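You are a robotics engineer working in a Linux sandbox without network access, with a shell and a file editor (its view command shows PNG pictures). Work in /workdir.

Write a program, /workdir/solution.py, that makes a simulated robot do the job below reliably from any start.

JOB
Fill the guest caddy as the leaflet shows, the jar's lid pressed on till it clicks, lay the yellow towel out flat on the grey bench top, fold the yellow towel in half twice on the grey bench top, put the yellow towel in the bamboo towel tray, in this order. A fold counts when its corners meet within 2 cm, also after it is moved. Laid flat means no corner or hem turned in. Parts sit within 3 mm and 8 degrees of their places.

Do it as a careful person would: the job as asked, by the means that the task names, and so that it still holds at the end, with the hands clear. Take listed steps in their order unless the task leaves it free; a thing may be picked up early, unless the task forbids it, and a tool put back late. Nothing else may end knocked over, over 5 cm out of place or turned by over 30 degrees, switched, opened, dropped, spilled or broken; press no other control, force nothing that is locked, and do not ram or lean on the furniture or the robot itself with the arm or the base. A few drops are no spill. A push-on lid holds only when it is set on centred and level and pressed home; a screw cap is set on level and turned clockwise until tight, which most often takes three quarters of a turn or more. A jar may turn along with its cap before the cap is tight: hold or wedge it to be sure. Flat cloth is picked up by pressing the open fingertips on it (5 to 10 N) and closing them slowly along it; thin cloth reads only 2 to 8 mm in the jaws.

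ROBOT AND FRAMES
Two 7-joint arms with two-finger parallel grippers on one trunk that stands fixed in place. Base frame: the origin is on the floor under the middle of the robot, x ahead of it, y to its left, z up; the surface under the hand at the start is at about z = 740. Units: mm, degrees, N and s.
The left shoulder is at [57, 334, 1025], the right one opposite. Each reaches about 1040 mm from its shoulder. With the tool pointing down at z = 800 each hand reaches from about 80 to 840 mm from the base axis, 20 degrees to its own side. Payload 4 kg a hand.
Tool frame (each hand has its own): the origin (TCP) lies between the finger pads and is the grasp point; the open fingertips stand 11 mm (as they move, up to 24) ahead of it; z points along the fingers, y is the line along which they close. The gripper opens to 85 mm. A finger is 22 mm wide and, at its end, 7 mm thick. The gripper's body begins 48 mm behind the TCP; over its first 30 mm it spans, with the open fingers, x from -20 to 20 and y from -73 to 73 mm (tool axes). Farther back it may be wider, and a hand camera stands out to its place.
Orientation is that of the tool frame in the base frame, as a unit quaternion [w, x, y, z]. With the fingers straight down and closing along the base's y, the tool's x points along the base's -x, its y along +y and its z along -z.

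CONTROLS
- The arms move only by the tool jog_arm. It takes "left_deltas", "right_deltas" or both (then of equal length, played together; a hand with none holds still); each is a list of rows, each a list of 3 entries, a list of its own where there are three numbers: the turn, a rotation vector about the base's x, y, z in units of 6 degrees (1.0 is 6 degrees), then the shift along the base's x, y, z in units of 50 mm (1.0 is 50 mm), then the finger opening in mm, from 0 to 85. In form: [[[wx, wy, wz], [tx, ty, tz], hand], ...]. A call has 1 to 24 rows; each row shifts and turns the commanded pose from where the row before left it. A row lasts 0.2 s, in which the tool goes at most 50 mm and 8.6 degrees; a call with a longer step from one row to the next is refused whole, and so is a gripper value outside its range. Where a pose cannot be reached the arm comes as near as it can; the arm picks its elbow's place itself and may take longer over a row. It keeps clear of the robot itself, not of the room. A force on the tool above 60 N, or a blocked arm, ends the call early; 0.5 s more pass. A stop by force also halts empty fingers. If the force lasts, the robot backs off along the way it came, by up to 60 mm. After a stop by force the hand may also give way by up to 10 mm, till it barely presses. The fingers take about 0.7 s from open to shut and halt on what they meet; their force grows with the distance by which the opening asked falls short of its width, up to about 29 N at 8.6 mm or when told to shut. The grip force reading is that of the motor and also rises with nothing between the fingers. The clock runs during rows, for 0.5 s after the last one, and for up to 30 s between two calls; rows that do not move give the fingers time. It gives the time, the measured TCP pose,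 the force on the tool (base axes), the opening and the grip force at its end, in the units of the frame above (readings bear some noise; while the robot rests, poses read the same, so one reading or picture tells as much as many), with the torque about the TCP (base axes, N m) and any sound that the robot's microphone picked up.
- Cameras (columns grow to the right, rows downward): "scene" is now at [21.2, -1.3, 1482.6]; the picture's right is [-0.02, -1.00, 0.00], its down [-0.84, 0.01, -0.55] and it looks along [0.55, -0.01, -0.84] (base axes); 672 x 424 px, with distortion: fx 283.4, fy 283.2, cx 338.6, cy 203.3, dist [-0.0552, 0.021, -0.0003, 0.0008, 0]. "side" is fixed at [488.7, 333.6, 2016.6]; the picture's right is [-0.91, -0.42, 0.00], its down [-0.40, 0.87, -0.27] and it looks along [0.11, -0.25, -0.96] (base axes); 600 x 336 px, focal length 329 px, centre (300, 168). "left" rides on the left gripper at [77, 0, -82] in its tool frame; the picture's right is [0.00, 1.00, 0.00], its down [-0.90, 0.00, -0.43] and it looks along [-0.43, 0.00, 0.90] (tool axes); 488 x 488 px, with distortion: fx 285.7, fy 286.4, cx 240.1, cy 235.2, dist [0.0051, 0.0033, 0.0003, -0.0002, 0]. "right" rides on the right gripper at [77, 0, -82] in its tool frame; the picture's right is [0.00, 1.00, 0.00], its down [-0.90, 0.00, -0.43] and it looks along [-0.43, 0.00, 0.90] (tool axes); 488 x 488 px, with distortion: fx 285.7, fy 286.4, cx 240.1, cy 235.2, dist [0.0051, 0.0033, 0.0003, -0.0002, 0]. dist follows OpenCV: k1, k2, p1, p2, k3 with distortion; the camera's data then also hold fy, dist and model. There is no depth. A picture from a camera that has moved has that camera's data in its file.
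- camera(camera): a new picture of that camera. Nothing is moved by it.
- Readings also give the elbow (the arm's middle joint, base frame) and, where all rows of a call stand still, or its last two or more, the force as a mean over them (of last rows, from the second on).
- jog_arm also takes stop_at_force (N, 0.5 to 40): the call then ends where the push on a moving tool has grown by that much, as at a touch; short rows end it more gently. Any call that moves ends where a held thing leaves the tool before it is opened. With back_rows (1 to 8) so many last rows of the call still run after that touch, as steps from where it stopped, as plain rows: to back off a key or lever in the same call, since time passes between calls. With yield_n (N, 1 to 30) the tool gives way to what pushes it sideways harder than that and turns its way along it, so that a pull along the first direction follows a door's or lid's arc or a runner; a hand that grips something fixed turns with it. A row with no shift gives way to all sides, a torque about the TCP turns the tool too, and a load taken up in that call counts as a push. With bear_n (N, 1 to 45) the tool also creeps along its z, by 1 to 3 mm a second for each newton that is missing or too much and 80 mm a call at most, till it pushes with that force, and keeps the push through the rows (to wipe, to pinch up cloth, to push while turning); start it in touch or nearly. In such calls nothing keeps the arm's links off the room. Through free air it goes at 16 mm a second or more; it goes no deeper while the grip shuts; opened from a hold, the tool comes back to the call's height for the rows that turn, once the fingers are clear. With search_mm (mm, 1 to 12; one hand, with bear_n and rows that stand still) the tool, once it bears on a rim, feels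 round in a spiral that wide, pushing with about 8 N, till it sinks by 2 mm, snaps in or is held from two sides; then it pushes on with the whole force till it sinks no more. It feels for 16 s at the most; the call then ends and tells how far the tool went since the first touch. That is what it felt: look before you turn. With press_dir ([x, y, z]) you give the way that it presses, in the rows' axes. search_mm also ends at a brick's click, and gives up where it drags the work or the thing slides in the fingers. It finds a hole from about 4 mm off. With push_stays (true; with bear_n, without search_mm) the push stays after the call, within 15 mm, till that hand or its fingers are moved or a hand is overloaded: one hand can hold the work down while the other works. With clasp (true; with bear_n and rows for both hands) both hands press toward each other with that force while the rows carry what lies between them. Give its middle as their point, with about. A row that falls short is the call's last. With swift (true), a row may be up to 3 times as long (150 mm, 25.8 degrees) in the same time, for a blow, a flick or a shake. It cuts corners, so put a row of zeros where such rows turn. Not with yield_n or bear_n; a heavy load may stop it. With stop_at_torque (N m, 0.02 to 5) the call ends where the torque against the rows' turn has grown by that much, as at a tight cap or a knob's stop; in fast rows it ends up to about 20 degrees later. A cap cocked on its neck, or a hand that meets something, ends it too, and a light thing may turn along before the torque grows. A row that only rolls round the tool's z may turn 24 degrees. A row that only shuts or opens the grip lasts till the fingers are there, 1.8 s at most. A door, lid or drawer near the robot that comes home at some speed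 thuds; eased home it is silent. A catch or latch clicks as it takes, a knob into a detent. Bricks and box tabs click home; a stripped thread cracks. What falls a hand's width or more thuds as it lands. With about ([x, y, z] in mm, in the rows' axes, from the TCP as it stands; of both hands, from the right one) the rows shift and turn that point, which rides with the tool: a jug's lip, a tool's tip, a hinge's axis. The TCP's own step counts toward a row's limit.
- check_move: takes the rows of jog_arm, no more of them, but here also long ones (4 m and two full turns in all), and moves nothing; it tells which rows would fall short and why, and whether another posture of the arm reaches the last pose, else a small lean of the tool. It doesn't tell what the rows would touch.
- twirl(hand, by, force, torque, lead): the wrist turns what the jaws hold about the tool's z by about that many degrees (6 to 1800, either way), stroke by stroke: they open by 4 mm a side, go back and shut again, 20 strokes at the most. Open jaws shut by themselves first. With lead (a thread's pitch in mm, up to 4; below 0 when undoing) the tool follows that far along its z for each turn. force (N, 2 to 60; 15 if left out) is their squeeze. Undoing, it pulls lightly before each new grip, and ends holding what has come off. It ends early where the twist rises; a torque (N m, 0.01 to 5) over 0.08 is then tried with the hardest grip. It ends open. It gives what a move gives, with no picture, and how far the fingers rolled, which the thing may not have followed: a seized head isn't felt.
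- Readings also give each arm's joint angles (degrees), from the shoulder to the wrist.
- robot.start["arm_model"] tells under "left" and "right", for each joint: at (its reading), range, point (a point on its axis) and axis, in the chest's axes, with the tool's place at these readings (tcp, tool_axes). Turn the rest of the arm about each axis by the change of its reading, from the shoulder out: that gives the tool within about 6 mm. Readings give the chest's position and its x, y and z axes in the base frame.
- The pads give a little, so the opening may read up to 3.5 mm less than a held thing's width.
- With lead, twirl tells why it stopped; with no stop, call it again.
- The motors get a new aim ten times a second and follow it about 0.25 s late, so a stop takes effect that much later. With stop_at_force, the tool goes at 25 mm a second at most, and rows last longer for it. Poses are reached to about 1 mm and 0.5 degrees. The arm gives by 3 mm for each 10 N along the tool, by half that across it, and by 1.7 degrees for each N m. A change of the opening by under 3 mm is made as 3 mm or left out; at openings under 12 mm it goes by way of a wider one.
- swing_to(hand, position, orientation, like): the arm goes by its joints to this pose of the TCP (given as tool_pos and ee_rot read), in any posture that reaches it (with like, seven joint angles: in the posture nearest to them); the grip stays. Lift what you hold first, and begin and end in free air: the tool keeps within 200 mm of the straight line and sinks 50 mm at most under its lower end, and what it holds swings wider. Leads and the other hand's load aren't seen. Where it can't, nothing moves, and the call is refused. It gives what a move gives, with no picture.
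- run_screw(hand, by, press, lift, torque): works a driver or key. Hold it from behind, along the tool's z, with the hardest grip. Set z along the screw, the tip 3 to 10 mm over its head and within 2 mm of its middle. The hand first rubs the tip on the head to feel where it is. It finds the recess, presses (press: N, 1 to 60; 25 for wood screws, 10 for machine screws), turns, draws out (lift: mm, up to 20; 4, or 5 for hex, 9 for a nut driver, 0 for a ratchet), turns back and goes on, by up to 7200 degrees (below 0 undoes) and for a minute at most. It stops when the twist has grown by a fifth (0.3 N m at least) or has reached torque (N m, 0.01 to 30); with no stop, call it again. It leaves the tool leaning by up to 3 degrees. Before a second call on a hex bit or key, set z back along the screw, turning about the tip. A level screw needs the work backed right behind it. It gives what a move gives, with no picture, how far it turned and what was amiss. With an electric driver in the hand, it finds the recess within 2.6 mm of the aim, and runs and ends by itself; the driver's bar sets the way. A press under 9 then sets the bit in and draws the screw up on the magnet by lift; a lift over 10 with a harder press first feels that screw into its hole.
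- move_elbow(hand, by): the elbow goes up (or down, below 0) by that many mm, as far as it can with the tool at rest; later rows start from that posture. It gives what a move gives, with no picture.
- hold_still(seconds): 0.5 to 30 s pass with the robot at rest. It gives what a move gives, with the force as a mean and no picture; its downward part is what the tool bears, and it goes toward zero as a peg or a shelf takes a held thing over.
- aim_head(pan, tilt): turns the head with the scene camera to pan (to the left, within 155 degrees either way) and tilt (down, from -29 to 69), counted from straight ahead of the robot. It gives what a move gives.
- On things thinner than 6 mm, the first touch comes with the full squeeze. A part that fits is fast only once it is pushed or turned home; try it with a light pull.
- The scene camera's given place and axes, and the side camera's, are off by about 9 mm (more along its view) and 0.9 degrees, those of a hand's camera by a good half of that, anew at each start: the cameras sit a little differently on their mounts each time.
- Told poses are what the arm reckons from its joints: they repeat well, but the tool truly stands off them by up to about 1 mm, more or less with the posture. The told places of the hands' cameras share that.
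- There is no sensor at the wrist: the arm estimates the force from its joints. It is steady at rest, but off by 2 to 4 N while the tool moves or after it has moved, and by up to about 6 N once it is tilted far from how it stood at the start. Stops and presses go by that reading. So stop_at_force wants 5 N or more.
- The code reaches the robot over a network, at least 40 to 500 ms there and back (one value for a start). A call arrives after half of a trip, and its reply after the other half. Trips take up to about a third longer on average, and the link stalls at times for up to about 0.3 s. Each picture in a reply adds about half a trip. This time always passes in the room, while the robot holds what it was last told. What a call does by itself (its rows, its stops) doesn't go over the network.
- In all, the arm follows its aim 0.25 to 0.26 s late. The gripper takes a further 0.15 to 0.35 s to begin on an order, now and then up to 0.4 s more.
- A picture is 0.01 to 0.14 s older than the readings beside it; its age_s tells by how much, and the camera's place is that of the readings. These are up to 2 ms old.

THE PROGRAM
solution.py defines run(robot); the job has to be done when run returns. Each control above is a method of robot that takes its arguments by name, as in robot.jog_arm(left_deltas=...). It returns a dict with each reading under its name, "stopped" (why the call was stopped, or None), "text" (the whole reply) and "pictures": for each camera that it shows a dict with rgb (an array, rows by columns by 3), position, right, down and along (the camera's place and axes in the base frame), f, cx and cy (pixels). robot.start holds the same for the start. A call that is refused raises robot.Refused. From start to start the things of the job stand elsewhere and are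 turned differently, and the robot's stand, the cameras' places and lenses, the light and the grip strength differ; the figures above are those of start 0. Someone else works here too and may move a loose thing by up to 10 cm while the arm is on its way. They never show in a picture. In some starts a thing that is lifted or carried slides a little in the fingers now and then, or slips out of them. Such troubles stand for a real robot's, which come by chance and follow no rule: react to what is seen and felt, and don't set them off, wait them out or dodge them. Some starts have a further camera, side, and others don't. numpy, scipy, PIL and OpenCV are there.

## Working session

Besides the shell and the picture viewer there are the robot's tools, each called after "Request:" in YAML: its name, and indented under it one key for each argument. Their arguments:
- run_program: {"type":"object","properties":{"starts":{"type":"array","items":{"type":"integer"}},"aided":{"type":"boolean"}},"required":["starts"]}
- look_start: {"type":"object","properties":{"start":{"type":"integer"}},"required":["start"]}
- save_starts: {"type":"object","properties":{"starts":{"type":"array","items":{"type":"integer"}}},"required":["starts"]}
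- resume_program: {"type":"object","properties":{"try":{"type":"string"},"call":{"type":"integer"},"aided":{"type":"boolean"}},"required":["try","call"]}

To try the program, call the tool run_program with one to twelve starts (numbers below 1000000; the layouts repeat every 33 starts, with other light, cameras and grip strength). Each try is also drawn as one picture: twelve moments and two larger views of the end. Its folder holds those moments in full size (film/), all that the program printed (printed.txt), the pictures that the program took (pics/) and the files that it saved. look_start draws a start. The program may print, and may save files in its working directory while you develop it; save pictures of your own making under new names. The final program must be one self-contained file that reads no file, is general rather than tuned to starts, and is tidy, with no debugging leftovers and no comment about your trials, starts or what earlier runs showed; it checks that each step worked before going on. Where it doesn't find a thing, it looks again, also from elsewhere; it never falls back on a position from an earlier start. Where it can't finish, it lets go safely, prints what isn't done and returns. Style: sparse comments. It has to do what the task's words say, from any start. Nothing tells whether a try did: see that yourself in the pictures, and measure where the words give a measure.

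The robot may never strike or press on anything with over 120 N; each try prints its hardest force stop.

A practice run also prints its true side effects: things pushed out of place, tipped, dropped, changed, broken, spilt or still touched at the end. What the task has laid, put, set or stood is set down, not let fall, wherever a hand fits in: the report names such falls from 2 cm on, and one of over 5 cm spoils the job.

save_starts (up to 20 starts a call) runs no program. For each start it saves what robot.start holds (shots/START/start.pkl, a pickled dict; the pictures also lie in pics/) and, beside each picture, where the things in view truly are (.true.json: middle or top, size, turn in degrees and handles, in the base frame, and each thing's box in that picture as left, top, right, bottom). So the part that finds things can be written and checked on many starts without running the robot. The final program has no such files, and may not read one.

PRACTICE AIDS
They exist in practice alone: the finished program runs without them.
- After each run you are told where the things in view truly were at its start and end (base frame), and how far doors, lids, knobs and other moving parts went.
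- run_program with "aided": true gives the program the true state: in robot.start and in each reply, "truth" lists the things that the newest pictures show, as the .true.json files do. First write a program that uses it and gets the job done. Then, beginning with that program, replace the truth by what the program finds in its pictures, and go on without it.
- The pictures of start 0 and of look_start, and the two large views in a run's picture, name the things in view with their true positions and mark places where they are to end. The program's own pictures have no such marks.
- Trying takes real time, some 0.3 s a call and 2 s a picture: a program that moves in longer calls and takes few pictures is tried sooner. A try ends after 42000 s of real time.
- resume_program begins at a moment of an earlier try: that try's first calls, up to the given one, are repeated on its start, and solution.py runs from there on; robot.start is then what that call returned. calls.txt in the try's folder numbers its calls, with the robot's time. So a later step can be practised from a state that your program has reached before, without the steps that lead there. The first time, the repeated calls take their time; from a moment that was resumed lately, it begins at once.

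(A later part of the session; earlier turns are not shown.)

```bash
cd /workdir; cat dev/p55_towel.py
```

```text
# ---------------------------------------------------------------- the towel

HEM_RANGE = 35.0, 140.0
SKEW, FOLD_TILT, BERTH_YAW = 18.0, 48.0, -36.0
HALVED_DEPTH = 198.0


class TowelWork(Fingers):
    def __init__(self, rig, caddy):
        super().__init__(rig)
        self.caddy, (self.left, self.right) = caddy, rig.hands
        self.tray = self.lane = self.tip = None
        rig.obstacles = [(FULL_CADDY, caddy)]

    @property
    def bench(self):
        return self.rig.bench

    def at(self, x, y):
        """A point so far in from the bench's front edge and to the left of the free lane's middle."""
        return vec(self.bench.front + x, self.lane + y)

    # ---- looking

    def find_tray(self):
        places = [self.bench.at(*place) for place in ((420, -420), (300, -380), (400, -250))]
        for place in ([self.tray.p] if self.tray else []) + places:
            view = self.right.look_at(place, -40, 0, 400)
            sighting = search(BAMBOO, [view], standing(0, 0, self.bench.z))
            report("tray", BAMBOO, sighting)
            if sighting.good and sighting.seen > 0.8:
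                self.tray = standing(*sighting.pose.p, wrap(sighting.pose.yaw, 180))
                return view
        raise Trouble("the towel tray was not found")

    def prepare(self):
        """Finds the tray and picks the lane between it and the caddy."""
        self.left.park()
        view = self.find_tray()
        low, high = self.tray.apply(BAMBOO.points)[:, 1].max(), self.caddy.apply(CADDY.points)[:, 1].min()
        self.lane = min((low + high) / 2, low + TOWEL_SHORT / 2 + 60)
        self.rig.resurvey([view, self.glance(self.right, self.at(280, 15), -90, 470)])

    def glance(self, hand, centre, yaw, height):
        eye = vec(centre, self.bench.z + height)
        poses = [hand.eased(Pose(eye + back * unit(self.at(250, 0) - centre) @ np.eye(2, 3) - 15 * toward(yaw), facing(yaw + aside, -8)))
                 for back in (0, 70, 140) for aside in (0, 25, -25, 50, -50)]
        hand.travel(next((pose for pose in poses if hand.route(pose)[0] < 6), poses[0]), grip=85)
        view = hand.look()
        view.hide(self.caddy.apply(FULL_CADDY.solids[1]))
        return view

    def survey(self, hand, centre, yaw, height, thickness=3.0, whole=True):
        """The towel's outline; more pictures are taken where it is missing or runs out of sight."""
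        views, elsewhere = [], [self.at(*place) for place in ((380, 100), (200, -200), (150, 200))]
        while True:
            views.append(self.glance(hand, centre, yaw, height))
            outline = see_towel(views, self.bench, self.bench.z + thickness, [self.tray.apply(BAMBOO.points), self.caddy.apply(FULL_CADDY.points)])
            note(views[-1], outline)
            if outline is None:
                if not elsewhere:
                    raise Trouble("the towel was not found")
                centre, height = elsewhere.pop(0), 400
            elif whole and outline.blind.any() and len(views) < 3:
                centre = (outline.rim[outline.blind].mean(0) * 2 + outline.middle) / 3
            else:
                return outline

    # ---- laying it flat

    def abreast(self, stations, span, inward, y=0.0):
        """A path for two corners side by side; inward is the left one's, and the right one's mirrors it."""
        return lambda hold: [hold.pinch.spot(self.at(x, y + hold.hand.side * (span + more) / 2), height, hold.hand.side * inward)
                             for x, height, more in stations]

    @staticmethod
    def on_corner(corner, creased):
        """The pinches that may take a corner, best first."""
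        sides = (-1, 1) if norm(corner.sides[0]) > min(60, norm(corner.sides[1])) else (1, -1)
        return [Pinch.across(corner)] * creased + [Pinch.on_hem(corner, side) for side in sides]

    def take_corner(self, hand, path, corners):
        try:
            self.pinch(path, *[{hand: pinch} for corner in corners for pinch in self.on_corner(corner, True)], tries=1)
        except Missed:
            self.release(hand)
            self.pinch(path, *[{hand: pinch} for corner in corners for pinch in self.on_corner(corner, False)])

    def trail(self, corners):
        """Lifts the towel by one of the corners and lays it down in a line behind the right hand."""
        end = vec(self.bench.front + 100, self.bench.middle - 470)
        lines = [heading(self.bench.at(x, 0)[:2] - end) for x in range(150, 400, 20)]
        line = max(lines, key=lambda line: min(norm(end + 540 * flat(line) - self.caddy.p[:2]), 190) + line / 90)

        def path(hold):
            return [Spot(hold.pinch.p, 150, hold.pinch.along),
                    *[hold.pinch.spot(end + run * flat(line), height, line) for run, height in ((490, 500), (255, 255), (30, 30), (0, 14))]]

        self.take_corner(self.right, path, corners)
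        self.carry(path, slice(2), step=40)
        self.rig.wait(1)
        self.carry(path, slice(2, None))
        return end + 390 * flat(line)

    def lay_diagonal(self, tip):
        """With one corner held, takes the opposite one and lays the diagonal so that the other two show."""
        span = np.hypot(TOWEL_SHORT, TOWEL_LONG) - 12
        path = self.abreast([(220, 200, -20), (280, 310, -15), (280, 310, 0), (440, 270, 0), (400, 205, 0), (300, 170, 0),
                             (230, 150, 0), (100, 35, 0), (70, 14, 0)], span, -90, -20)
        self.take_corner(self.left, path, [tip])
        self.carry(path, slice(2))
        self.carry(self.abreast([(280, 310, 45)], span, -90, -20), step=3, stop_at_force=5)
        report("span", norm(self.holds[self.left].place - self.holds[self.right].place))
        self.carry(path, slice(2, 3))
        self.shake(45 * Z)
        self.carry(path, slice(3, 4))
        self.rig.wait(1)
        self.carry(path, slice(4, None), step=25)

    def lay_flat(self, pinches, away):
        """Hangs the towel by a short hem and lays it down along the lane."""
        stations = ([(200, 200, -25), (80, 420, -15), (30, 400, -4), (65, 335, -4), (420, 60, -4), (495, 14, -4)] if away else
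                    [(250, 220, -25), (470, 410, -15), (505, 395, -4), (475, 335, -4), (125, 60, -4), (55, 14, -4)])
        path = self.abreast(stations, TOWEL_SHORT, -135 if away else -45)
        self.pinch(path, pinches)
        self.carry(path, slice(3))
        self.rig.wait(1)
        self.carry(path, slice(3, None), step=25)
        self.release(*self.rig.hands)

    def open_up(self, outline, attempt):
        """From any heap to a towel that lies roughly flat."""
        def promise(corner):
            return norm(corner.p - outline.middle) - 2 * abs(corner.angle - 90) if self.tip is None else -norm(corner.p - self.tip)

        corners = sorted(outline.corners, key=promise, reverse=True)
        if not corners:
            raise Trouble("the towel shows no corner")
        self.tip = None
        tail = self.trail((corners[attempt % min(2, len(corners)):] + corners)[:3])
        held = self.holds[self.right].place
        tip = max(self.survey(self.left, tail, 70, 330, whole=False).corners, key=lambda c: norm(c.p - held), default=None)
        report("tip", tip and (tip.p, round(tip.angle), round(norm(tip.p - held))))
        if tip is None or norm(tip.p - held) < 380:
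            self.tip = tip and tip.p
            raise Trouble("the towel was not held by a corner")
        self.lay_diagonal(tip)
        self.release(self.right)
        outline = self.survey(self.right, self.at(220, -20), -60, 400, whole=False)
        self.lay_flat({self.right: self.on_peak(outline, self.holds[self.left].place)}, away=True)

    @staticmethod
    def on_peak(outline, held):
        """The pinch for the other end of the short hem that is held, whose tip may be tucked under."""
        peaks = [c for c in outline.corners if 215 < norm(c.p - held) < 310 and abs(c.angle - 90) < 25 and c.p[0] > held[0] + 100]
        report("peaks", [c.p - held for c in peaks])
        if peaks:
            return Pinch.on_hem(max(peaks, key=lambda c: c.p[1]), 1)
        rim = outline.rim[(np.abs(np.linalg.norm(outline.rim - held, axis=1) - 255) < 65) & (outline.rim[:, 0] > held[0] + 100)]
        if not len(rim):
            raise Trouble("no third corner showed")
        tip = rim[(rim @ flat(15)).argmax()]
        blunt = Corner(tip, heading(held - tip) + 45, 90, None)
        tucked = np.clip(275 - norm(tip - held), 0, 50)
        report("blunt", tip - held)
        return Pinch.on_hem(blunt, 1)._replace(corner=blunt._replace(p=tip + tucked * unit(tip - held)))

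    def lay_again(self, hems):
        a, b = max(hems, key=lambda hem: min(norm(hem[0].sides[1]), norm(hem[1].sides[0])))
        away = a.p[1] < b.p[1]
        first, second = (self.right, self.left) if away else (self.left, self.right)
        self.lay_flat({first: Pinch.on_hem(a, 1), second: Pinch.on_hem(b, -1)}, away)

    def smooth(self, quad):
        """Drags the towel by its near or its far corners, whichever have more room; that pulls it straight."""
        near = quad.points[:, 0].mean() > self.bench.front + np.mean(HEM_RANGE) + TOWEL_LONG / 2 - 10
        x = HEM_RANGE[0] + 24 if near else HEM_RANGE[1] + TOWEL_LONG - 24
        strokes = {}
        for hand, i in zip(self.rig.hands, (1, 2) if near else (0, 3)):
            inward = quad.corners[i].inward if quad.corners[i] else quad.yaw + 225 + 90 * i
            strokes[hand] = quad.points[i] + 34 * flat(inward), self.at(x, hand.side * (TOWEL_SHORT / 2 - 21))
        self.drag(strokes)

    def spread(self):
        """Works on the towel till it lies flat in the lane; gives its corners."""
        smoothed = laid = opened = 0
        for _ in range(14):
            self.left.park()
            outline = self.survey(self.right, self.at(280, 15), -90, 470)
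            quad = outline.quad()
            slack = np.array([TOWEL_LONG, TOWEL_SHORT] * 2) - quad.sides
            astray = quad.points.mean(0) - self.at(np.mean(HEM_RANGE) + TOWEL_LONG / 2, 0)
            report("quad", quad.points.round().astype(int).tolist(), [int(bool(c)) for c in quad.corners], round(quad.gap), slack.round(), astray.round(), round(quad.yaw), round(outline.area / TOWEL_LONG / TOWEL_SHORT, 2))
            if (all(quad.corners) and quad.gap < 7 + smoothed and slack.max() < 4 + 1.5 * smoothed and slack.min() > -15
                    and (np.abs(astray) < [75, 30]).all() and abs(quad.yaw) < 8):
                return quad
            try:
                if outline.area > 0.84 * TOWEL_LONG * TOWEL_SHORT and quad.sides[::2].mean() > 330 and smoothed < 2 + all(quad.corners):
                    smoothed += 1
                    self.smooth(quad)
                elif outline.short_hems() and laid < 2:
                    smoothed, laid = 0, laid + 1
                    self.lay_again(outline.short_hems())
                else:
                    smoothed, laid, opened = 0, 0, opened + 1
                    self.open_up(outline, (opened - 1) // 2)
            except Trouble as trouble:
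                report("Trouble", trouble)
                self.let_go()
        raise Trouble("the towel could not be laid flat")

    def let_go(self):
        """Lowers whatever is held onto the bench and opens the fingers."""
        full = [hold for hand, hold in self.holds.items() if hand.grip == 0 and hand.opening > 2.2]
        if full:
            middle = np.mean([hold.place for hold in full], axis=0)
            aloft = max(hold.hand.pose.p[2] for hold in full) > self.bench.z + 80
            aside = (np.clip(middle, self.at(150, -50), self.at(250, 50)) - middle) * aloft
            self.rig.move({hold.hand: [hold.pose(Spot(hold.place + aside, 25, heading(hold.along)))] for hold in full},
                          may_stop=True, roughly=True)
        if self.holds:
            self.release(*self.holds)

    # ---- folding

    def first_fold(self, quad, berth):
        """Pinches and path that lift the towel by its middle and lay it down halved, with its hems at the berth.

        The skew of the pinches sets the upper leaf a little to the left, which the second fold takes back."""
        left, right = quad.points[:2].mean(0), quad.points[2:].mean(0)
        across = unit(left - right)
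        yaw, half = heading(across) - 90, norm(left - right) / 2 - 13
        pinches = {hand: Pinch(middle - 15 * hand.side * across, yaw + SKEW, 3, 56, follow=False)
                   for hand, middle in zip(self.rig.hands, (left - 7 * flat(yaw), right))}
        stations = ((-25, 205, 65), (-25, 175, 65), (35, 160, 65), (75, 140, 65), (115, 85, 50), (177, 14, 35), (197, 22, 35), (217, 60, 35))

        def path(hold):
            side = hold.hand.side * half
            between = (hold.pinch.p - side * across + berth.p[:2]) / 2 + side * flat((yaw + berth.yaw) / 2 + 90)
            return [Spot(hold.pinch.p, 70, yaw), Spot(hold.pinch.p, 205, yaw), Spot(between, 215, (yaw + berth.yaw) / 2, 30),
                    *[Spot(berth.apply([ahead, side, 0])[:2], height, berth.yaw, tilt) for ahead, height, tilt in stations]]

        return pinches, path

    def second_fold(self, start, goal):
        """Pinches and path that carry the near right corner, and the edge behind it, over onto the goal."""
        along = heading(goal - start)
        ahead, behind = flat(along), flat(along - 90)
        insets = {self.left: 15, self.right: HALVED_DEPTH - 30}
        pinches = {hand: Pinch(start + 32 * ahead + inset * behind, along, 6, 78, 5) for hand, inset in insets.items()}
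        stations = ((220, 35, 0, 0), (158, 100, 0, 0), (128, 92, 0.8, 0), (82, 45, 1, 3), (70, 20, 1, 3),
                    (44, 74, 1, 3), (19, 87, 1, 3), (38, 170, 0.4, 3))

        def path(hold):
            near = hold.hand is self.left
            return [Spot(goal - short * ahead + (insets[hold.hand] + aside) * behind, height + 8 * (not near), along, tilt * FOLD_TILT * near)
                    for short, height, tilt, aside in stations]

        return pinches, path

    def halve(self, quad):
        berth = standing(*self.bench.at(135, -125), BERTH_YAW)
        pinches, path = self.first_fold(quad, berth)
        self.pinch(path, pinches)
        self.carry(path, slice(4), step=30)
        self.rig.wait(1)
        self.carry(path, slice(4, 9), step=16)
        self.rig.play({hand: [(hand.pose, 24)] for hand in pinches})
        self.carry(path, slice(9, None), step=15)
        self.withdraw(*pinches)
        self.left.park()
        return self.survey(self.right, berth.apply([95, 0, 0])[:2], BERTH_YAW - 90, 330, 7).quad(BERTH_YAW)

    def quarter(self, quad, width):
        """Folds the halved towel, whose leaves are that wide, to the left."""
        end, start = quad.points[1:3]
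        goal = start + unit(end - start) * (norm(end - start) + width) / 2
        pinches, path = self.second_fold(start, goal)
        self.pinch(path, pinches)
        self.carry(path, slice(2), step=20)
        self.carry(path, slice(2, 3), step=20)
        self.carry(path, slice(3, 5), step=15)
        # The leading finger stays while the other one draws back, then sweeps the turned-up edge over.
        self.rig.play({hand: [(hand.pose.shifted(-hold.along * (opening / 2 - 6) + Z * max(0, hold.along[2] * (opening - 12))), opening)
                              for opening in (24, 36, 48, 60, 70, 70, 70, 70)] for hand, hold in self.holds.items()})
        ahead = vec(unit(end - start), 0)
        self.rig.move({hand: [hand.eased(hand.pose.shifted(run * ahead + rise * Z)) for run, rise in ((45, 32), (70, 45))]
                       for hand in pinches}, step=8)
        self.carry(path, slice(7, None))
        self.holds.clear()
        self.left.park()
        return self.survey(self.right, (goal * 3 + start) / 4 + 95 * flat(quad.yaw), quad.yaw - 50, 230, 12).quad(quad.yaw)

    # ---- putting it away

    def bring_to_tray(self, quad):
        """Slides the folded towel in front of the tray."""
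        start, goal = quad.points.mean(0), self.tray.apply([-270, 0, 0])[:2]
        goal[0] = max(goal[0], self.bench.front + 125)
        corner = vec(goal[0], min(start[1], goal[1] + 260))
        self.slide(self.right, start, quad.yaw, [((start + corner) / 2, (quad.yaw + self.tray.yaw) / 2),
                                                 *[(corner + t * (goal - corner), self.tray.yaw) for t in (0, 0.33, 0.67, 1)]], 16)
        return self.survey(self.right, goal + (10, 0), -30, 230, 12).quad(self.tray.yaw)

    def put_away(self, quad):
        """Takes the folded towel by its far edge and draws it over the rim into the tray."""
        edge, back = quad.points[::3].mean(0), quad.yaw + 180

        def path(_):
            return [Spot(edge + 50 * flat(back), 48, back),
                    *[Spot(self.tray.apply([x, 0, 0])[:2], height, self.tray.yaw + 180)
                      for x, height in ((-170, 100), (-97, 115), (-42, 112), (3, 78), (42, 48), (60, 30))]]

        self.pinch(path, {self.right: Pinch(edge + 25 * flat(back), back, 12, 66, 11)})
        self.carry(path, slice(3), step=15)
        self.carry(path, slice(3, None), step=12)
        self.release(self.right)

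    def in_tray(self):
        """How far the towel reaches out over the rim of the tray."""
        self.tray = self.sight_tray(self.glance(self.right, self.tray.p[:2], -40, 300))
        outline = self.survey(self.right, self.tray.p[:2], -40, 300, 26)
        local = self.tray.inverse().apply(np.c_[outline.rim, np.full(len(outline.rim), self.bench.z)])[:, :2]
        report("in tray", local.min(0), local.max(0))
        return (np.abs(local) - BAMBOO.size[:2]).max()

    def sight_tray(self, view):
        sighting = fit(BAMBOO, self.tray, [view], [10, 10, 0, 0, 0, 4], (16, 12, 9, 6, 4, 3, 2, 1.5))
        report("tray", BAMBOO, sighting)
        return sighting.pose if sighting.support > 0.5 else self.tray

    def fold(self):
        quad = self.spread()
        score("flat")
        halved = self.halve(quad)
        show("fold1", halved)
        if np.abs(halved.sides - [HALVED_DEPTH, TOWEL_SHORT] * 2).max() > 45:
            raise Trouble("the first fold went wrong")
        folded = self.quarter(halved, quad.sides[1::2].mean())
        show("fold2", folded)
        if np.abs(folded.sides - [HALVED_DEPTH, TOWEL_SHORT / 2] * 2).max() > 45:
            raise Trouble("the second fold went wrong")
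        return folded

    def finish(self):
        persist(self.prepare, 2)
        folded = persist(self.fold, 3, self.let_go)
        self.find_tray()
        quad = self.bring_to_tray(folded)
        show("slid", quad)
        self.put_away(quad)
        beyond = self.in_tray()
        score("tray")
        if beyond > 8:
            raise Trouble("the towel is not all in the tray")
```

```bash
cd /workdir; cat dev/p50_cloth.py; cat dev/x46.py
```

```text
# ---------------------------------------------------------------- handling cloth

LEANS = {0: 0, 16: 1.6, -16: 1.6, 30: 3, -30: 3}
HOVER = 130.0
Spot = namedtuple("Spot", "p height along tilt", defaults=(0.0,))


class Missed(Trouble):
    """The fingers shut on nothing."""


def flat(degrees):
    return toward(degrees)[:2]


class Pinch(namedtuple("Pinch", "p along thickness opening dip follow force corner", defaults=(3.0, 52.0, 0.0, True, 10.0, None))):
    """Fingers that close on the line along, which points into the cloth; the outer one may dip to the bench beside it."""

    @classmethod
    def on_hem(cls, corner, side):
        """A flat layer only gathers along a hem; side is -1 for the one clockwise of the corner's middle line."""
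        along = corner.inward + side * corner.angle / 2
        return cls(corner.p + 31 * flat(along) + 11 * flat(along - 90 * side), along, corner=corner)

    @classmethod
    def across(cls, corner):
        """A corner that is creased already gathers across its middle line."""
        depth = np.clip(28 / np.tan(np.radians(corner.angle / 2)), 26, 60)
        return cls(corner.p + depth * flat(corner.inward), corner.inward + 90, 3, 36, 0, False, 7, corner)

    def spot(self, corner, height, inward):
        """Where the fingertips are when the pinched corner is at a place."""
        turned = inward - self.corner.inward
        return Spot(corner + turn(Z, turned)[:2, :2] @ (self.p - self.corner.p), height, self.along + turned)

    @property
    def sweep(self):
        """The hand follows its outer finger, so that the inner one keeps the rest of the towel in place."""
        return toward(self.along) * self.follow * (self.opening / 2 - 4)


class Hold:
    """A pinch, with the side that the hand faces and its lean about the closing line."""

    def __init__(self, hand, pinch, twist, lean):
        self.hand, self.pinch, self.twist, self.lean = hand, pinch, twist, lean
        down = self.pose(Spot(pinch.p, pinch.thickness + 2, pinch.along), level=pinch.opening > 0)
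        R = turn(toward(pinch.along + 90), -np.degrees(pinch.dip / (pinch.opening + 7))) @ down.R
        self.down = Pose(down.apply([0, 0, 24]) - 24 * R[:, 2] - pinch.dip / 2 * Z, R)

    def pose(self, spot, level=False):
        """The tool's pose with the fingertips at a spot; its tilt leans the wrist ahead."""
        R = turn(toward(spot.along + 90), spot.tilt) @ facing(spot.along + self.twist, self.lean)
        tips = vec(spot.p, self.hand.rig.bench.z + spot.height)
        pose = self.hand.eased(Pose(tips - 24 * R[:, 2], R), R[:, 1] if level else None)
        return pose.shifted(Z * 11 * np.abs(pose.R[2, :2]).sum())

    @property
    def place(self):
        return self.hand.pose.apply([0, 0, 24])[:2]

    @property
    def along(self):
        return self.hand.pose.R[:, 1] * -np.sign(self.twist)


class Fingers:
    """Pinches, carries and drags cloth. A path is a function that gives the spots for a hold."""

    def __init__(self, rig):
        self.rig, self.holds = rig, {}

    def plan(self, pinches, path):
        """The cost of the best holds for the pinches, and those holds with their poses."""
        @functools.cache
        def option(hand, twist, lean):
            if hand in pinches:
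                hold = Hold(hand, pinches[hand], twist, lean)
                poses = [hand.eased(hold.down.shifted(HOVER * Z)), hold.down, *map(hold.pose, path(hold))]
                strain, q, _ = hand.route(poses[0], poses[1:], heed=len(pinches) == 1)
            else:
                hold, q = self.holds[hand], hand.joints
                poses = [hand.pose, hand.pose, *map(hold.pose, path(hold))]
                track = hand.chain.follow(q, poses)
                strain = min(hand.strain(track), 9) if track else np.inf
            return strain, hold, poses, strain < 10 and [hand.chain.body(q) for q in hand.chain.stations(q, poses)]

        hands = [hand for hand in self.rig.hands[::-1] if hand in pinches or hand in self.holds]
        manners = [((twist, lean), cost) for twist in (90, -90) for lean, cost in LEANS.items()]
        choices = itertools.product(*[manners if hand in pinches else [((0, 0), 0)] for hand in hands])
        best, chosen = np.inf, None
        for choice in sorted(choices, key=lambda choice: sum(cost for _, cost in choice)):
            cost = sum(cost for _, cost in choice)
            if cost >= best:
                break
            options = [option(hand, *manner) for hand, (manner, _) in zip(hands, choice)]
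            if all(bodies for *_, bodies in options):
                gap = min(map(apart, options[0][3], options[1][3])) if len(hands) == 2 else np.inf
                cost += sum(strain for strain, *_ in options) + max(0, 30 - gap) / 5
                if gap > 12 and cost < best:
                    best, chosen = cost, [(hold, poses) for _, hold, poses, _ in options if hold.hand in pinches]
        return best, chosen

    def reach(self, path, *choices):
        """Sets the fingers down for the first choice of pinches that comes easily, else for the best one."""
        best, chosen = np.inf, None
        for rank, pinches in enumerate(choices):
            if best > 4 + 3 * rank:
                cost, holds = self.plan(pinches, path)
                if cost + 3 * rank < best:
                    best, chosen = cost + 3 * rank, holds
        if chosen is None:
            raise Trouble("the towel cannot be taken there")
        report("plan", round(best, 1), [(h.hand.name, h.twist, h.lean, h.pinch.opening, h.pinch.p) for h, _ in chosen])
        for hold, poses in chosen:
            other = self.rig.other(hold.hand)
            if other not in self.holds and hold.hand.route(poses[0], poses[1:])[0] >= 10:
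                other.park()
            hold.hand.travel(poses[0], poses[1:], grip=hold.pinch.opening)
            self.holds[hold.hand] = hold
        self.rig.move({hold.hand: [hold.down.shifted(30 * Z), hold.down] for hold, _ in chosen}, step=25)
        return [hold for hold, _ in chosen]

    def pinch(self, path, *choices, tries=2):
        holds = self.reach(path, *choices)
        steps, force = np.linspace(0, 1, 8), holds[0].pinch.force
        for attempt in range(tries):
            for hold in holds if attempt else ():
                hold.hand.shift(15 * Z, grip=10)
                hold.hand.move(hold.down.shifted(15 * Z), grip=hold.pinch.opening)
                hold.hand.move(hold.down)
            self.rig.play({hold.hand: [(hold.hand.pose, hold.pinch.opening)] * 3 for hold in holds}, bear_n=force, **PRESS)
            self.rig.play({hold.hand: [(hold.hand.pose.shifted(went * hold.pinch.sweep), hold.pinch.opening * (1 - shut))
                                       for went, shut in zip([0, *steps, 1], [*steps, 1, 1])] for hold in holds},
                          bear_n=force, **PRESS)
            if self.rig.stopped:
                self.rig.play({hold.hand: [(hold.hand.pose, hold.hand.opening * (1 - shut)) for shut in (*steps, 1)]
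                               for hold in holds}, bear_n=force, **PRESS)
            report("pinched", [hold.hand.opening for hold in holds])
            holds = [hold for hold in holds if hold.hand.opening < 2.2]
            if not holds:
                return
        raise Missed("the pinch caught no cloth")

    def carry(self, path, part=slice(None), step=35, **options):
        self.rig.move({hand: [hold.pose(spot) for spot in path(hold)[part]] for hand, hold in self.holds.items()},
                      step=step, **options)

    def shake(self, by):
        self.rig.play({hand: [(hand.pose.shifted(sign * by), 0) for sign in (1, -1, 1, -1, 0)] for hand in self.holds}, swift=True)

    def release(self, *hands):
        """Undoes the pinch, so that the gathered cloth unrolls outward."""
        holds = [self.holds[hand] for hand in hands]
        ends = {hold: hold.hand.eased(hold.hand.pose.shifted(-norm(hold.pinch.sweep) * unit(hold.along * [1, 1, 0]))) for hold in holds}
        self.rig.play({hold.hand: [(hold.hand.pose.blend(end, t), 16 + t * (hold.pinch.opening - 16)) for t in np.linspace(0, 1, 6)]
                       for hold, end in ends.items()})
        self.withdraw(*hands)

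    def withdraw(self, *hands):
        for hand in hands:
            self.holds.pop(hand, None)
        self.rig.move({hand: [hand.pose.shifted(30 * Z), hand.eased(hand.pose.shifted(HOVER * Z))] for hand in hands}, roughly=True)

    def drag(self, strokes, thickness=3.0):
        """Presses shut fingers on the cloth and slides it from one point to another."""
        def path(hold):
            return [Spot(p, thickness + 2, 0) for p in np.linspace(*strokes[hold.hand], 4)[1:]]

        self.reach(path, {hand: Pinch(start, 0, thickness, 0) for hand, (start, _) in strokes.items()})
        self.carry(path, step=10, bear_n=5, **PRESS)
        self.withdraw(*strokes)

    def slide(self, hand, start, along, stations, thickness):
        """Presses open fingers on a folded cloth and slides it through stations of place and heading."""
        height = thickness - 8

        def path(_):
            return [Spot(place, height, turned) for place, turned in stations]

        hold, = self.reach(path, {hand: Pinch(start, along, thickness, 72, follow=False)})
        hand.stay(6, bear_n=7, **PRESS)
        height = hand.pose.p[2] - hold.down.p[2] + thickness + 2
        self.carry(path, step=12, bear_n=5, **PRESS)
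        self.withdraw(hand)
MOCK='V' in os.environ
def own(): return np.array(TRUTH['yellow towel']['own_corners'],float)
VAR=[dict(),dict(tl=30,tr=80),dict(tl=0,tr=80),dict(lat=60),dict(lat=-60),dict(line=22),dict(line=-22),dict(yaw=25),dict(yaw=-25),dict(roll=14),dict(roll=-14),dict(span=-16),dict(span=4),dict(tl=30,tr=30)]
VAR5=[dict(xb=b,e=e,t=t,r=r) for b,e,t,r in ((40,0,0,0),(40,14,0,0),(20,14,0,0),(60,14,0,0),(40,14,0,-4),(60,14,30,0),(20,14,-25,0),(40,-14,0,0),(40,14,0,0))]
def relay(w,quad):
    rig=w.rig; k5=START in K5; rig.picture('right'); c=own()[:,:2]; m=c.mean(0)
    I={('F' if p[0]>m[0] else 'N')+('L' if p[1]>m[1] else 'R'):i for i,p in enumerate(c)} if not MOCK else dict(FL=0,FR=1,NR=2,NL=3)
    print('FACE','cw' if (I['FR']-I['FL'])%4==1 else 'acw')
    def measure(tag):
        rig.picture('left'); rig.picture('right'); f=own(); ac=unit((f[I['FL']]-f[I['FR']])*[1,1,0]); A=np.array([[ac[1],-ac[0],0],ac,Z])
        print('LAY',tag,'|',*(A@(f[I['NL']]-f[I['FL']])).round(),*(A@(f[I['NR']]-f[I['FR']])).round(),'|',*berth.inverse().apply((f[I['FL']]+f[I['FR']])/2).round(),round(heading(ac)-90-berth.yaw,1),[round(float(np.degrees(np.arcsin(-h.along[2])))) for h in w.holds.values()])
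    berth=standing(*w.at(105,0),w.bench.z,-10)
    left,right=quad.points[:2].mean(0),quad.points[2:].mean(0); across=unit(left-right); yaw,half=heading(across)-90,norm(left-right)/2-13
    pinches={h:Pinch(p-15*h.side*across-32.7*k5*flat(yaw),yaw+SKEW,3,56,follow=False) for h,p in zip(rig.hands,(left,right))}
    def lay(tl=65,tr=65,lat=0,line=0,yaw=0,roll=0,span=0):
        st=((-25,205,1,1),(-25,175,1,1),(35,160,1,.4),(75,140,1,0),(115,85,.77,0),(145,50,.6,0),(177,14,.54,0))
        def path(hold):
            s=hold.hand.side; out=[]
            for i,(a,h,t,k) in enumerate(st):
                f=berth@standing(a,lat*(.5-k),0,line*k); on=i<5
                out.append(Spot(f.apply([0,s*(half+span*on),0])[:2],h+s*roll*(i<4),f.yaw+yaw*on,t*(tl if s>0 else tr)))
            return out
        return path
    def lay5(xb=40,e=0,t=0,r=0):
        st=((-10,240,0,0),(0,199,0,0),(110,152,0,0),(xb,152,1,1),(xb,134,1,1),(xb+40,105,1,.7),(xb+85,58,1,.3),(xb+110,22,1,0))
        def path(hold):
            fs=[(berth@standing(a,e*k2,0,r*k2),h,k) for a,h,k,k2 in st]
            return [Spot(f.apply([0,hold.hand.side*half,0])[:2],h,f.yaw,t*k) for f,h,k in fs]
        return path
    up=lambda hold:[Spot(hold.pinch.p,70,yaw),Spot(hold.pinch.p,205,yaw)]
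    w.pinch(lambda hold:up(hold)+(lay5() if k5 else lay())(hold),pinches); w.carry(up,step=30)
    n=START%13; todo=VAR5 if k5 else [VAR[0]]+VAR[1:][n:]+VAR[1:][:n]+[VAR[0]]
    for j,v in enumerate(todo):
        path=lay5(**v) if k5 else lay(**v); tag=str(v).replace("'",'').replace(' ','')
        try:
            if j: w.carry(path,slice(2,3) if k5 else slice(3,4),step=35)
            w.carry(path,slice(1),step=30); rig.wait(0.7)
            if j==0: measure('hang')
            if k5:
                w.carry(path,slice(1,3),step=16); measure('foot'); w.carry(path,slice(3,4),step=12); measure('back'); w.carry(path,slice(4,7),step=12)
            else: w.carry(path,slice(1,6),step=16)
            measure(tag)
        except Trouble as t: print('Trouble',tag,t)
    w.carry(path,slice(-1,None),step=15); measure('down')
    if k5:
        rig.play({h:[(h.pose.shifted(hold.along*(g/2-4)),g) for g in (20,32,44,56,56)] for h,hold in w.holds.items()}); measure('open')
        rig.move({h:[h.eased(h.pose.shifted(berth.R@[25,0,12])),h.eased(h.pose.shifted(berth.R@[45,0,45]))] for h in pinches},step=10)
    else:
        rig.play({h:[(h.pose,24)] for h in pinches}); rig.move({h:[h.eased(h.pose.shifted(berth.R@[20,0,8])),h.eased(h.pose.shifted(berth.R@[40,0,46]))] for h in pinches},step=15)
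    w.withdraw(*pinches); measure('free'); w.left.park(); show('fold1',w.survey(w.right,berth.apply([95,0,0])[:2],-90,330,7).quad(berth.yaw))
K5={166,170,176,197}
@guarded
def run(robot):
    w=towel_only(robot); w=TowelWork(w.rig,w.caddy); persist(w.prepare,2); q=w.spread(); score('flat'); relay(w,q)
CAP=430
```

```bash
cd /workdir; for s in 166 170 176 197; do echo == $s; grep -E "LAY|FACE|fold1|Trouble" runs/054_start$s/printed.txt | cut -c1-150; done; ls runs/054_start166 runs/054_start166/pics | tail -30; cat dev/x40.py; cat dev/dev_common.py
```

```text
== 166
== 170
== 176
== 197
217_left.json
217_left.png
218_right.json
218_right.png
224_left.json
224_left.png
225_right.json
225_right.png
227_left.json
227_left.png
228_right.json
228_right.png
230_left.json
230_left.png
231_right.json
231_right.png
233_left.json
233_left.png
234_right.json
234_right.png
236_left.json
236_left.png
237_right.json
237_right.png
240_left.json
240_left.png
241_right.json
241_right.png
247_right.json
247_right.png
SHOW_TOWEL=True
def score(tag):
    t=TRUTH['yellow towel']; d=np.array(t['own_corners'],float)[:,:2]
    print('SCORE',tag,'t',RIG[0].state['time_s'],'open',t['lies_open'],'top',t['top_z'],'spread %.0f'%max(norm(a-b) for a in d for b in d),'pairs',sorted(round(norm(a-b)) for a,b in itertools.combinations(d,2))[:2],np.array(t['own_corners']).astype(int).tolist())
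def show(tag,q): report(tag,q.points.round().astype(int).tolist(),q.sides.round(),round(min(q.gap,999))); score(tag)
def towel_only(robot):
    rig=Rig(robot); RIG.append(rig); rig.leave_walls(); w=CaddyWork(rig); persist(w.calibrate,3); return w
@guarded
def run(robot):
    w=do_caddy(robot) if FULL(START) else towel_only(robot)
    TowelWork(w.rig,w.caddy).finish()
FULL=lambda s: True
CAP=1000

np.set_printoptions(precision=1, suppress=True, linewidth=200, legacy='1.25')
import os, pickle, builtins, traceback
_LOG = open('log.txt', 'w', buffering=1) if 'runs' in os.getcwd() else None
def print(*a, **k): builtins.print(*a, **k, file=_LOG)
START = int(os.environ.get('N') or (os.getcwd().split('start')[-1].split('_')[0] if 'start' in os.getcwd() else 0))
def resumed(robot):
    if 'arm_model' not in robot.start:
        first = pickle.load(open(f'/workdir/shots/{START % 33}/start.pkl', 'rb'))
        robot.start = {**first, **robot.start, 'resumed': True}
    import glob, json
    for f in glob.glob(f'/workdir/shots/{START % 33}/pics/*.true.json'):
        for t in json.load(open(f))['things']: TRUTH[t['name']] = t
def guarded(f):
    def run(robot):
        resumed(robot)
        try: f(robot)
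        except Exception:
            print(traceback.format_exc()); builtins.print(traceback.format_exc()[-200:])
    return run
_call = Rig.call
TRUTH = {}
import time as _time
_T0 = _time.time(); print('wall clock', _T0)
def _predict(h, rows):
    p, q, big = h.pose, h.joints, 0
    for w, t, g in rows:
        p = Pose(p.p + 50 * np.array(t), turn(w, 6) @ p.R)
        n = h.chain.settle(q, p, 6)[0]; big = max(big, np.abs(n - q).max()); q = n
    return q, big
def _logged(self, control, **a):
    pred = {h: _predict(h, a[h.name + '_deltas']) for h in self.hands if h.name + '_deltas' in a}
    r = _call(self, control, **a)
    for h, (q, big) in pred.items():
        if not r['stopped'] and np.abs(q - h.joints).max() > 6: print('   ELBOW?', h.name, 'predicted', q.round(), 'step', round(big, 1))
    self.n = getattr(self, 'n', 0) + 1
    for t in r.get('truth', []): TRUTH[t['name']] = t
    if control == 'camera':
        t = TRUTH.get('yellow towel')
        print(f'#{self.n} camera', a['camera'], (str(t['own_corners']).replace('.0',''), t['lies_open'], t['top_z']) if t and SHOW_TOWEL else '')
    else:
        hs = [h for h in self.hands if h.name + '_deltas' in a or a.get('hand') == h.name] or self.hands
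        o = {k: v for k, v in a.items() if k not in ('left_deltas', 'right_deltas', 'position', 'orientation', 'like', 'hand')}
        extra = {k: v for k, v in r.items() if not k.startswith(('left_', 'right_', 'chest', 'head', 'truth', 'pictures', 'text', 'time_s', 'stopped')) and 'joints allow' not in k}
        print(f'#{self.n} {control[:5]} t={r["time_s"]} w={_time.time()-_T0:.0f}', o or '', *[f'{h.name[0]} {h.pose.p} j{np.round(h.joints).astype(int)} F{h.force} o{h.opening}' for h in hs], (r['stopped'] or '')[:110], extra or '')
    if r.get('time_s', 0) > CAP: raise RuntimeError('time cap')
    return r
CAP = 1e9
Rig.call = _logged
SHOW_TOWEL = False
def truth_bench(robot):
    for t in robot.start.get('truth', []): TRUTH[t['name']] = t
    b = TRUTH['grey bench top']['top']
    return Bench(b[0] - 390, b[1] + 570, 740.0)
def note(view, o):
    if o is None: return print('   no outline')
    print('   outline area %.0f' % o.area, 'blind %.2f' % o.blind.mean(), *['%s a%d s%d/%d' % (c.p.round(), c.angle, norm(c.sides[0]), norm(c.sides[1])) for c in o.corners])

NAMES={'green bottle':'green shampoo bottle','yellow bottle':'yellow conditioner bottle','blue bottle':'blue shower gel bottle','pink bottle':'pink body milk bottle','jar':'cotton pad jar','tumbler':'white tumbler','soap dish':'guest soap dish','soap':'lavender soap bar','lid':'wooden jar lid','caddy':'walnut guest caddy','towel tray':'bamboo towel tray'}
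def report(what, *a):
    a=list(a)
    if a and isinstance(a[0],Shape):
        sh,s=a[:2]; t=TRUTH.get(NAMES[sh.name],{}); c=s.pose.apply(sh.size*Z/2)
        a[:2]=[sh.name,c,'yaw %.1f'%s.pose.yaw if sh.period else '','q %.2f %.2f %.2f'%tuple(s[1:]),'err',c-vec(t.get('centre',t.get('top',[0,0,0]))),'tilt',t.get('tilt'),'|']
    print('  >',what,*a)
```

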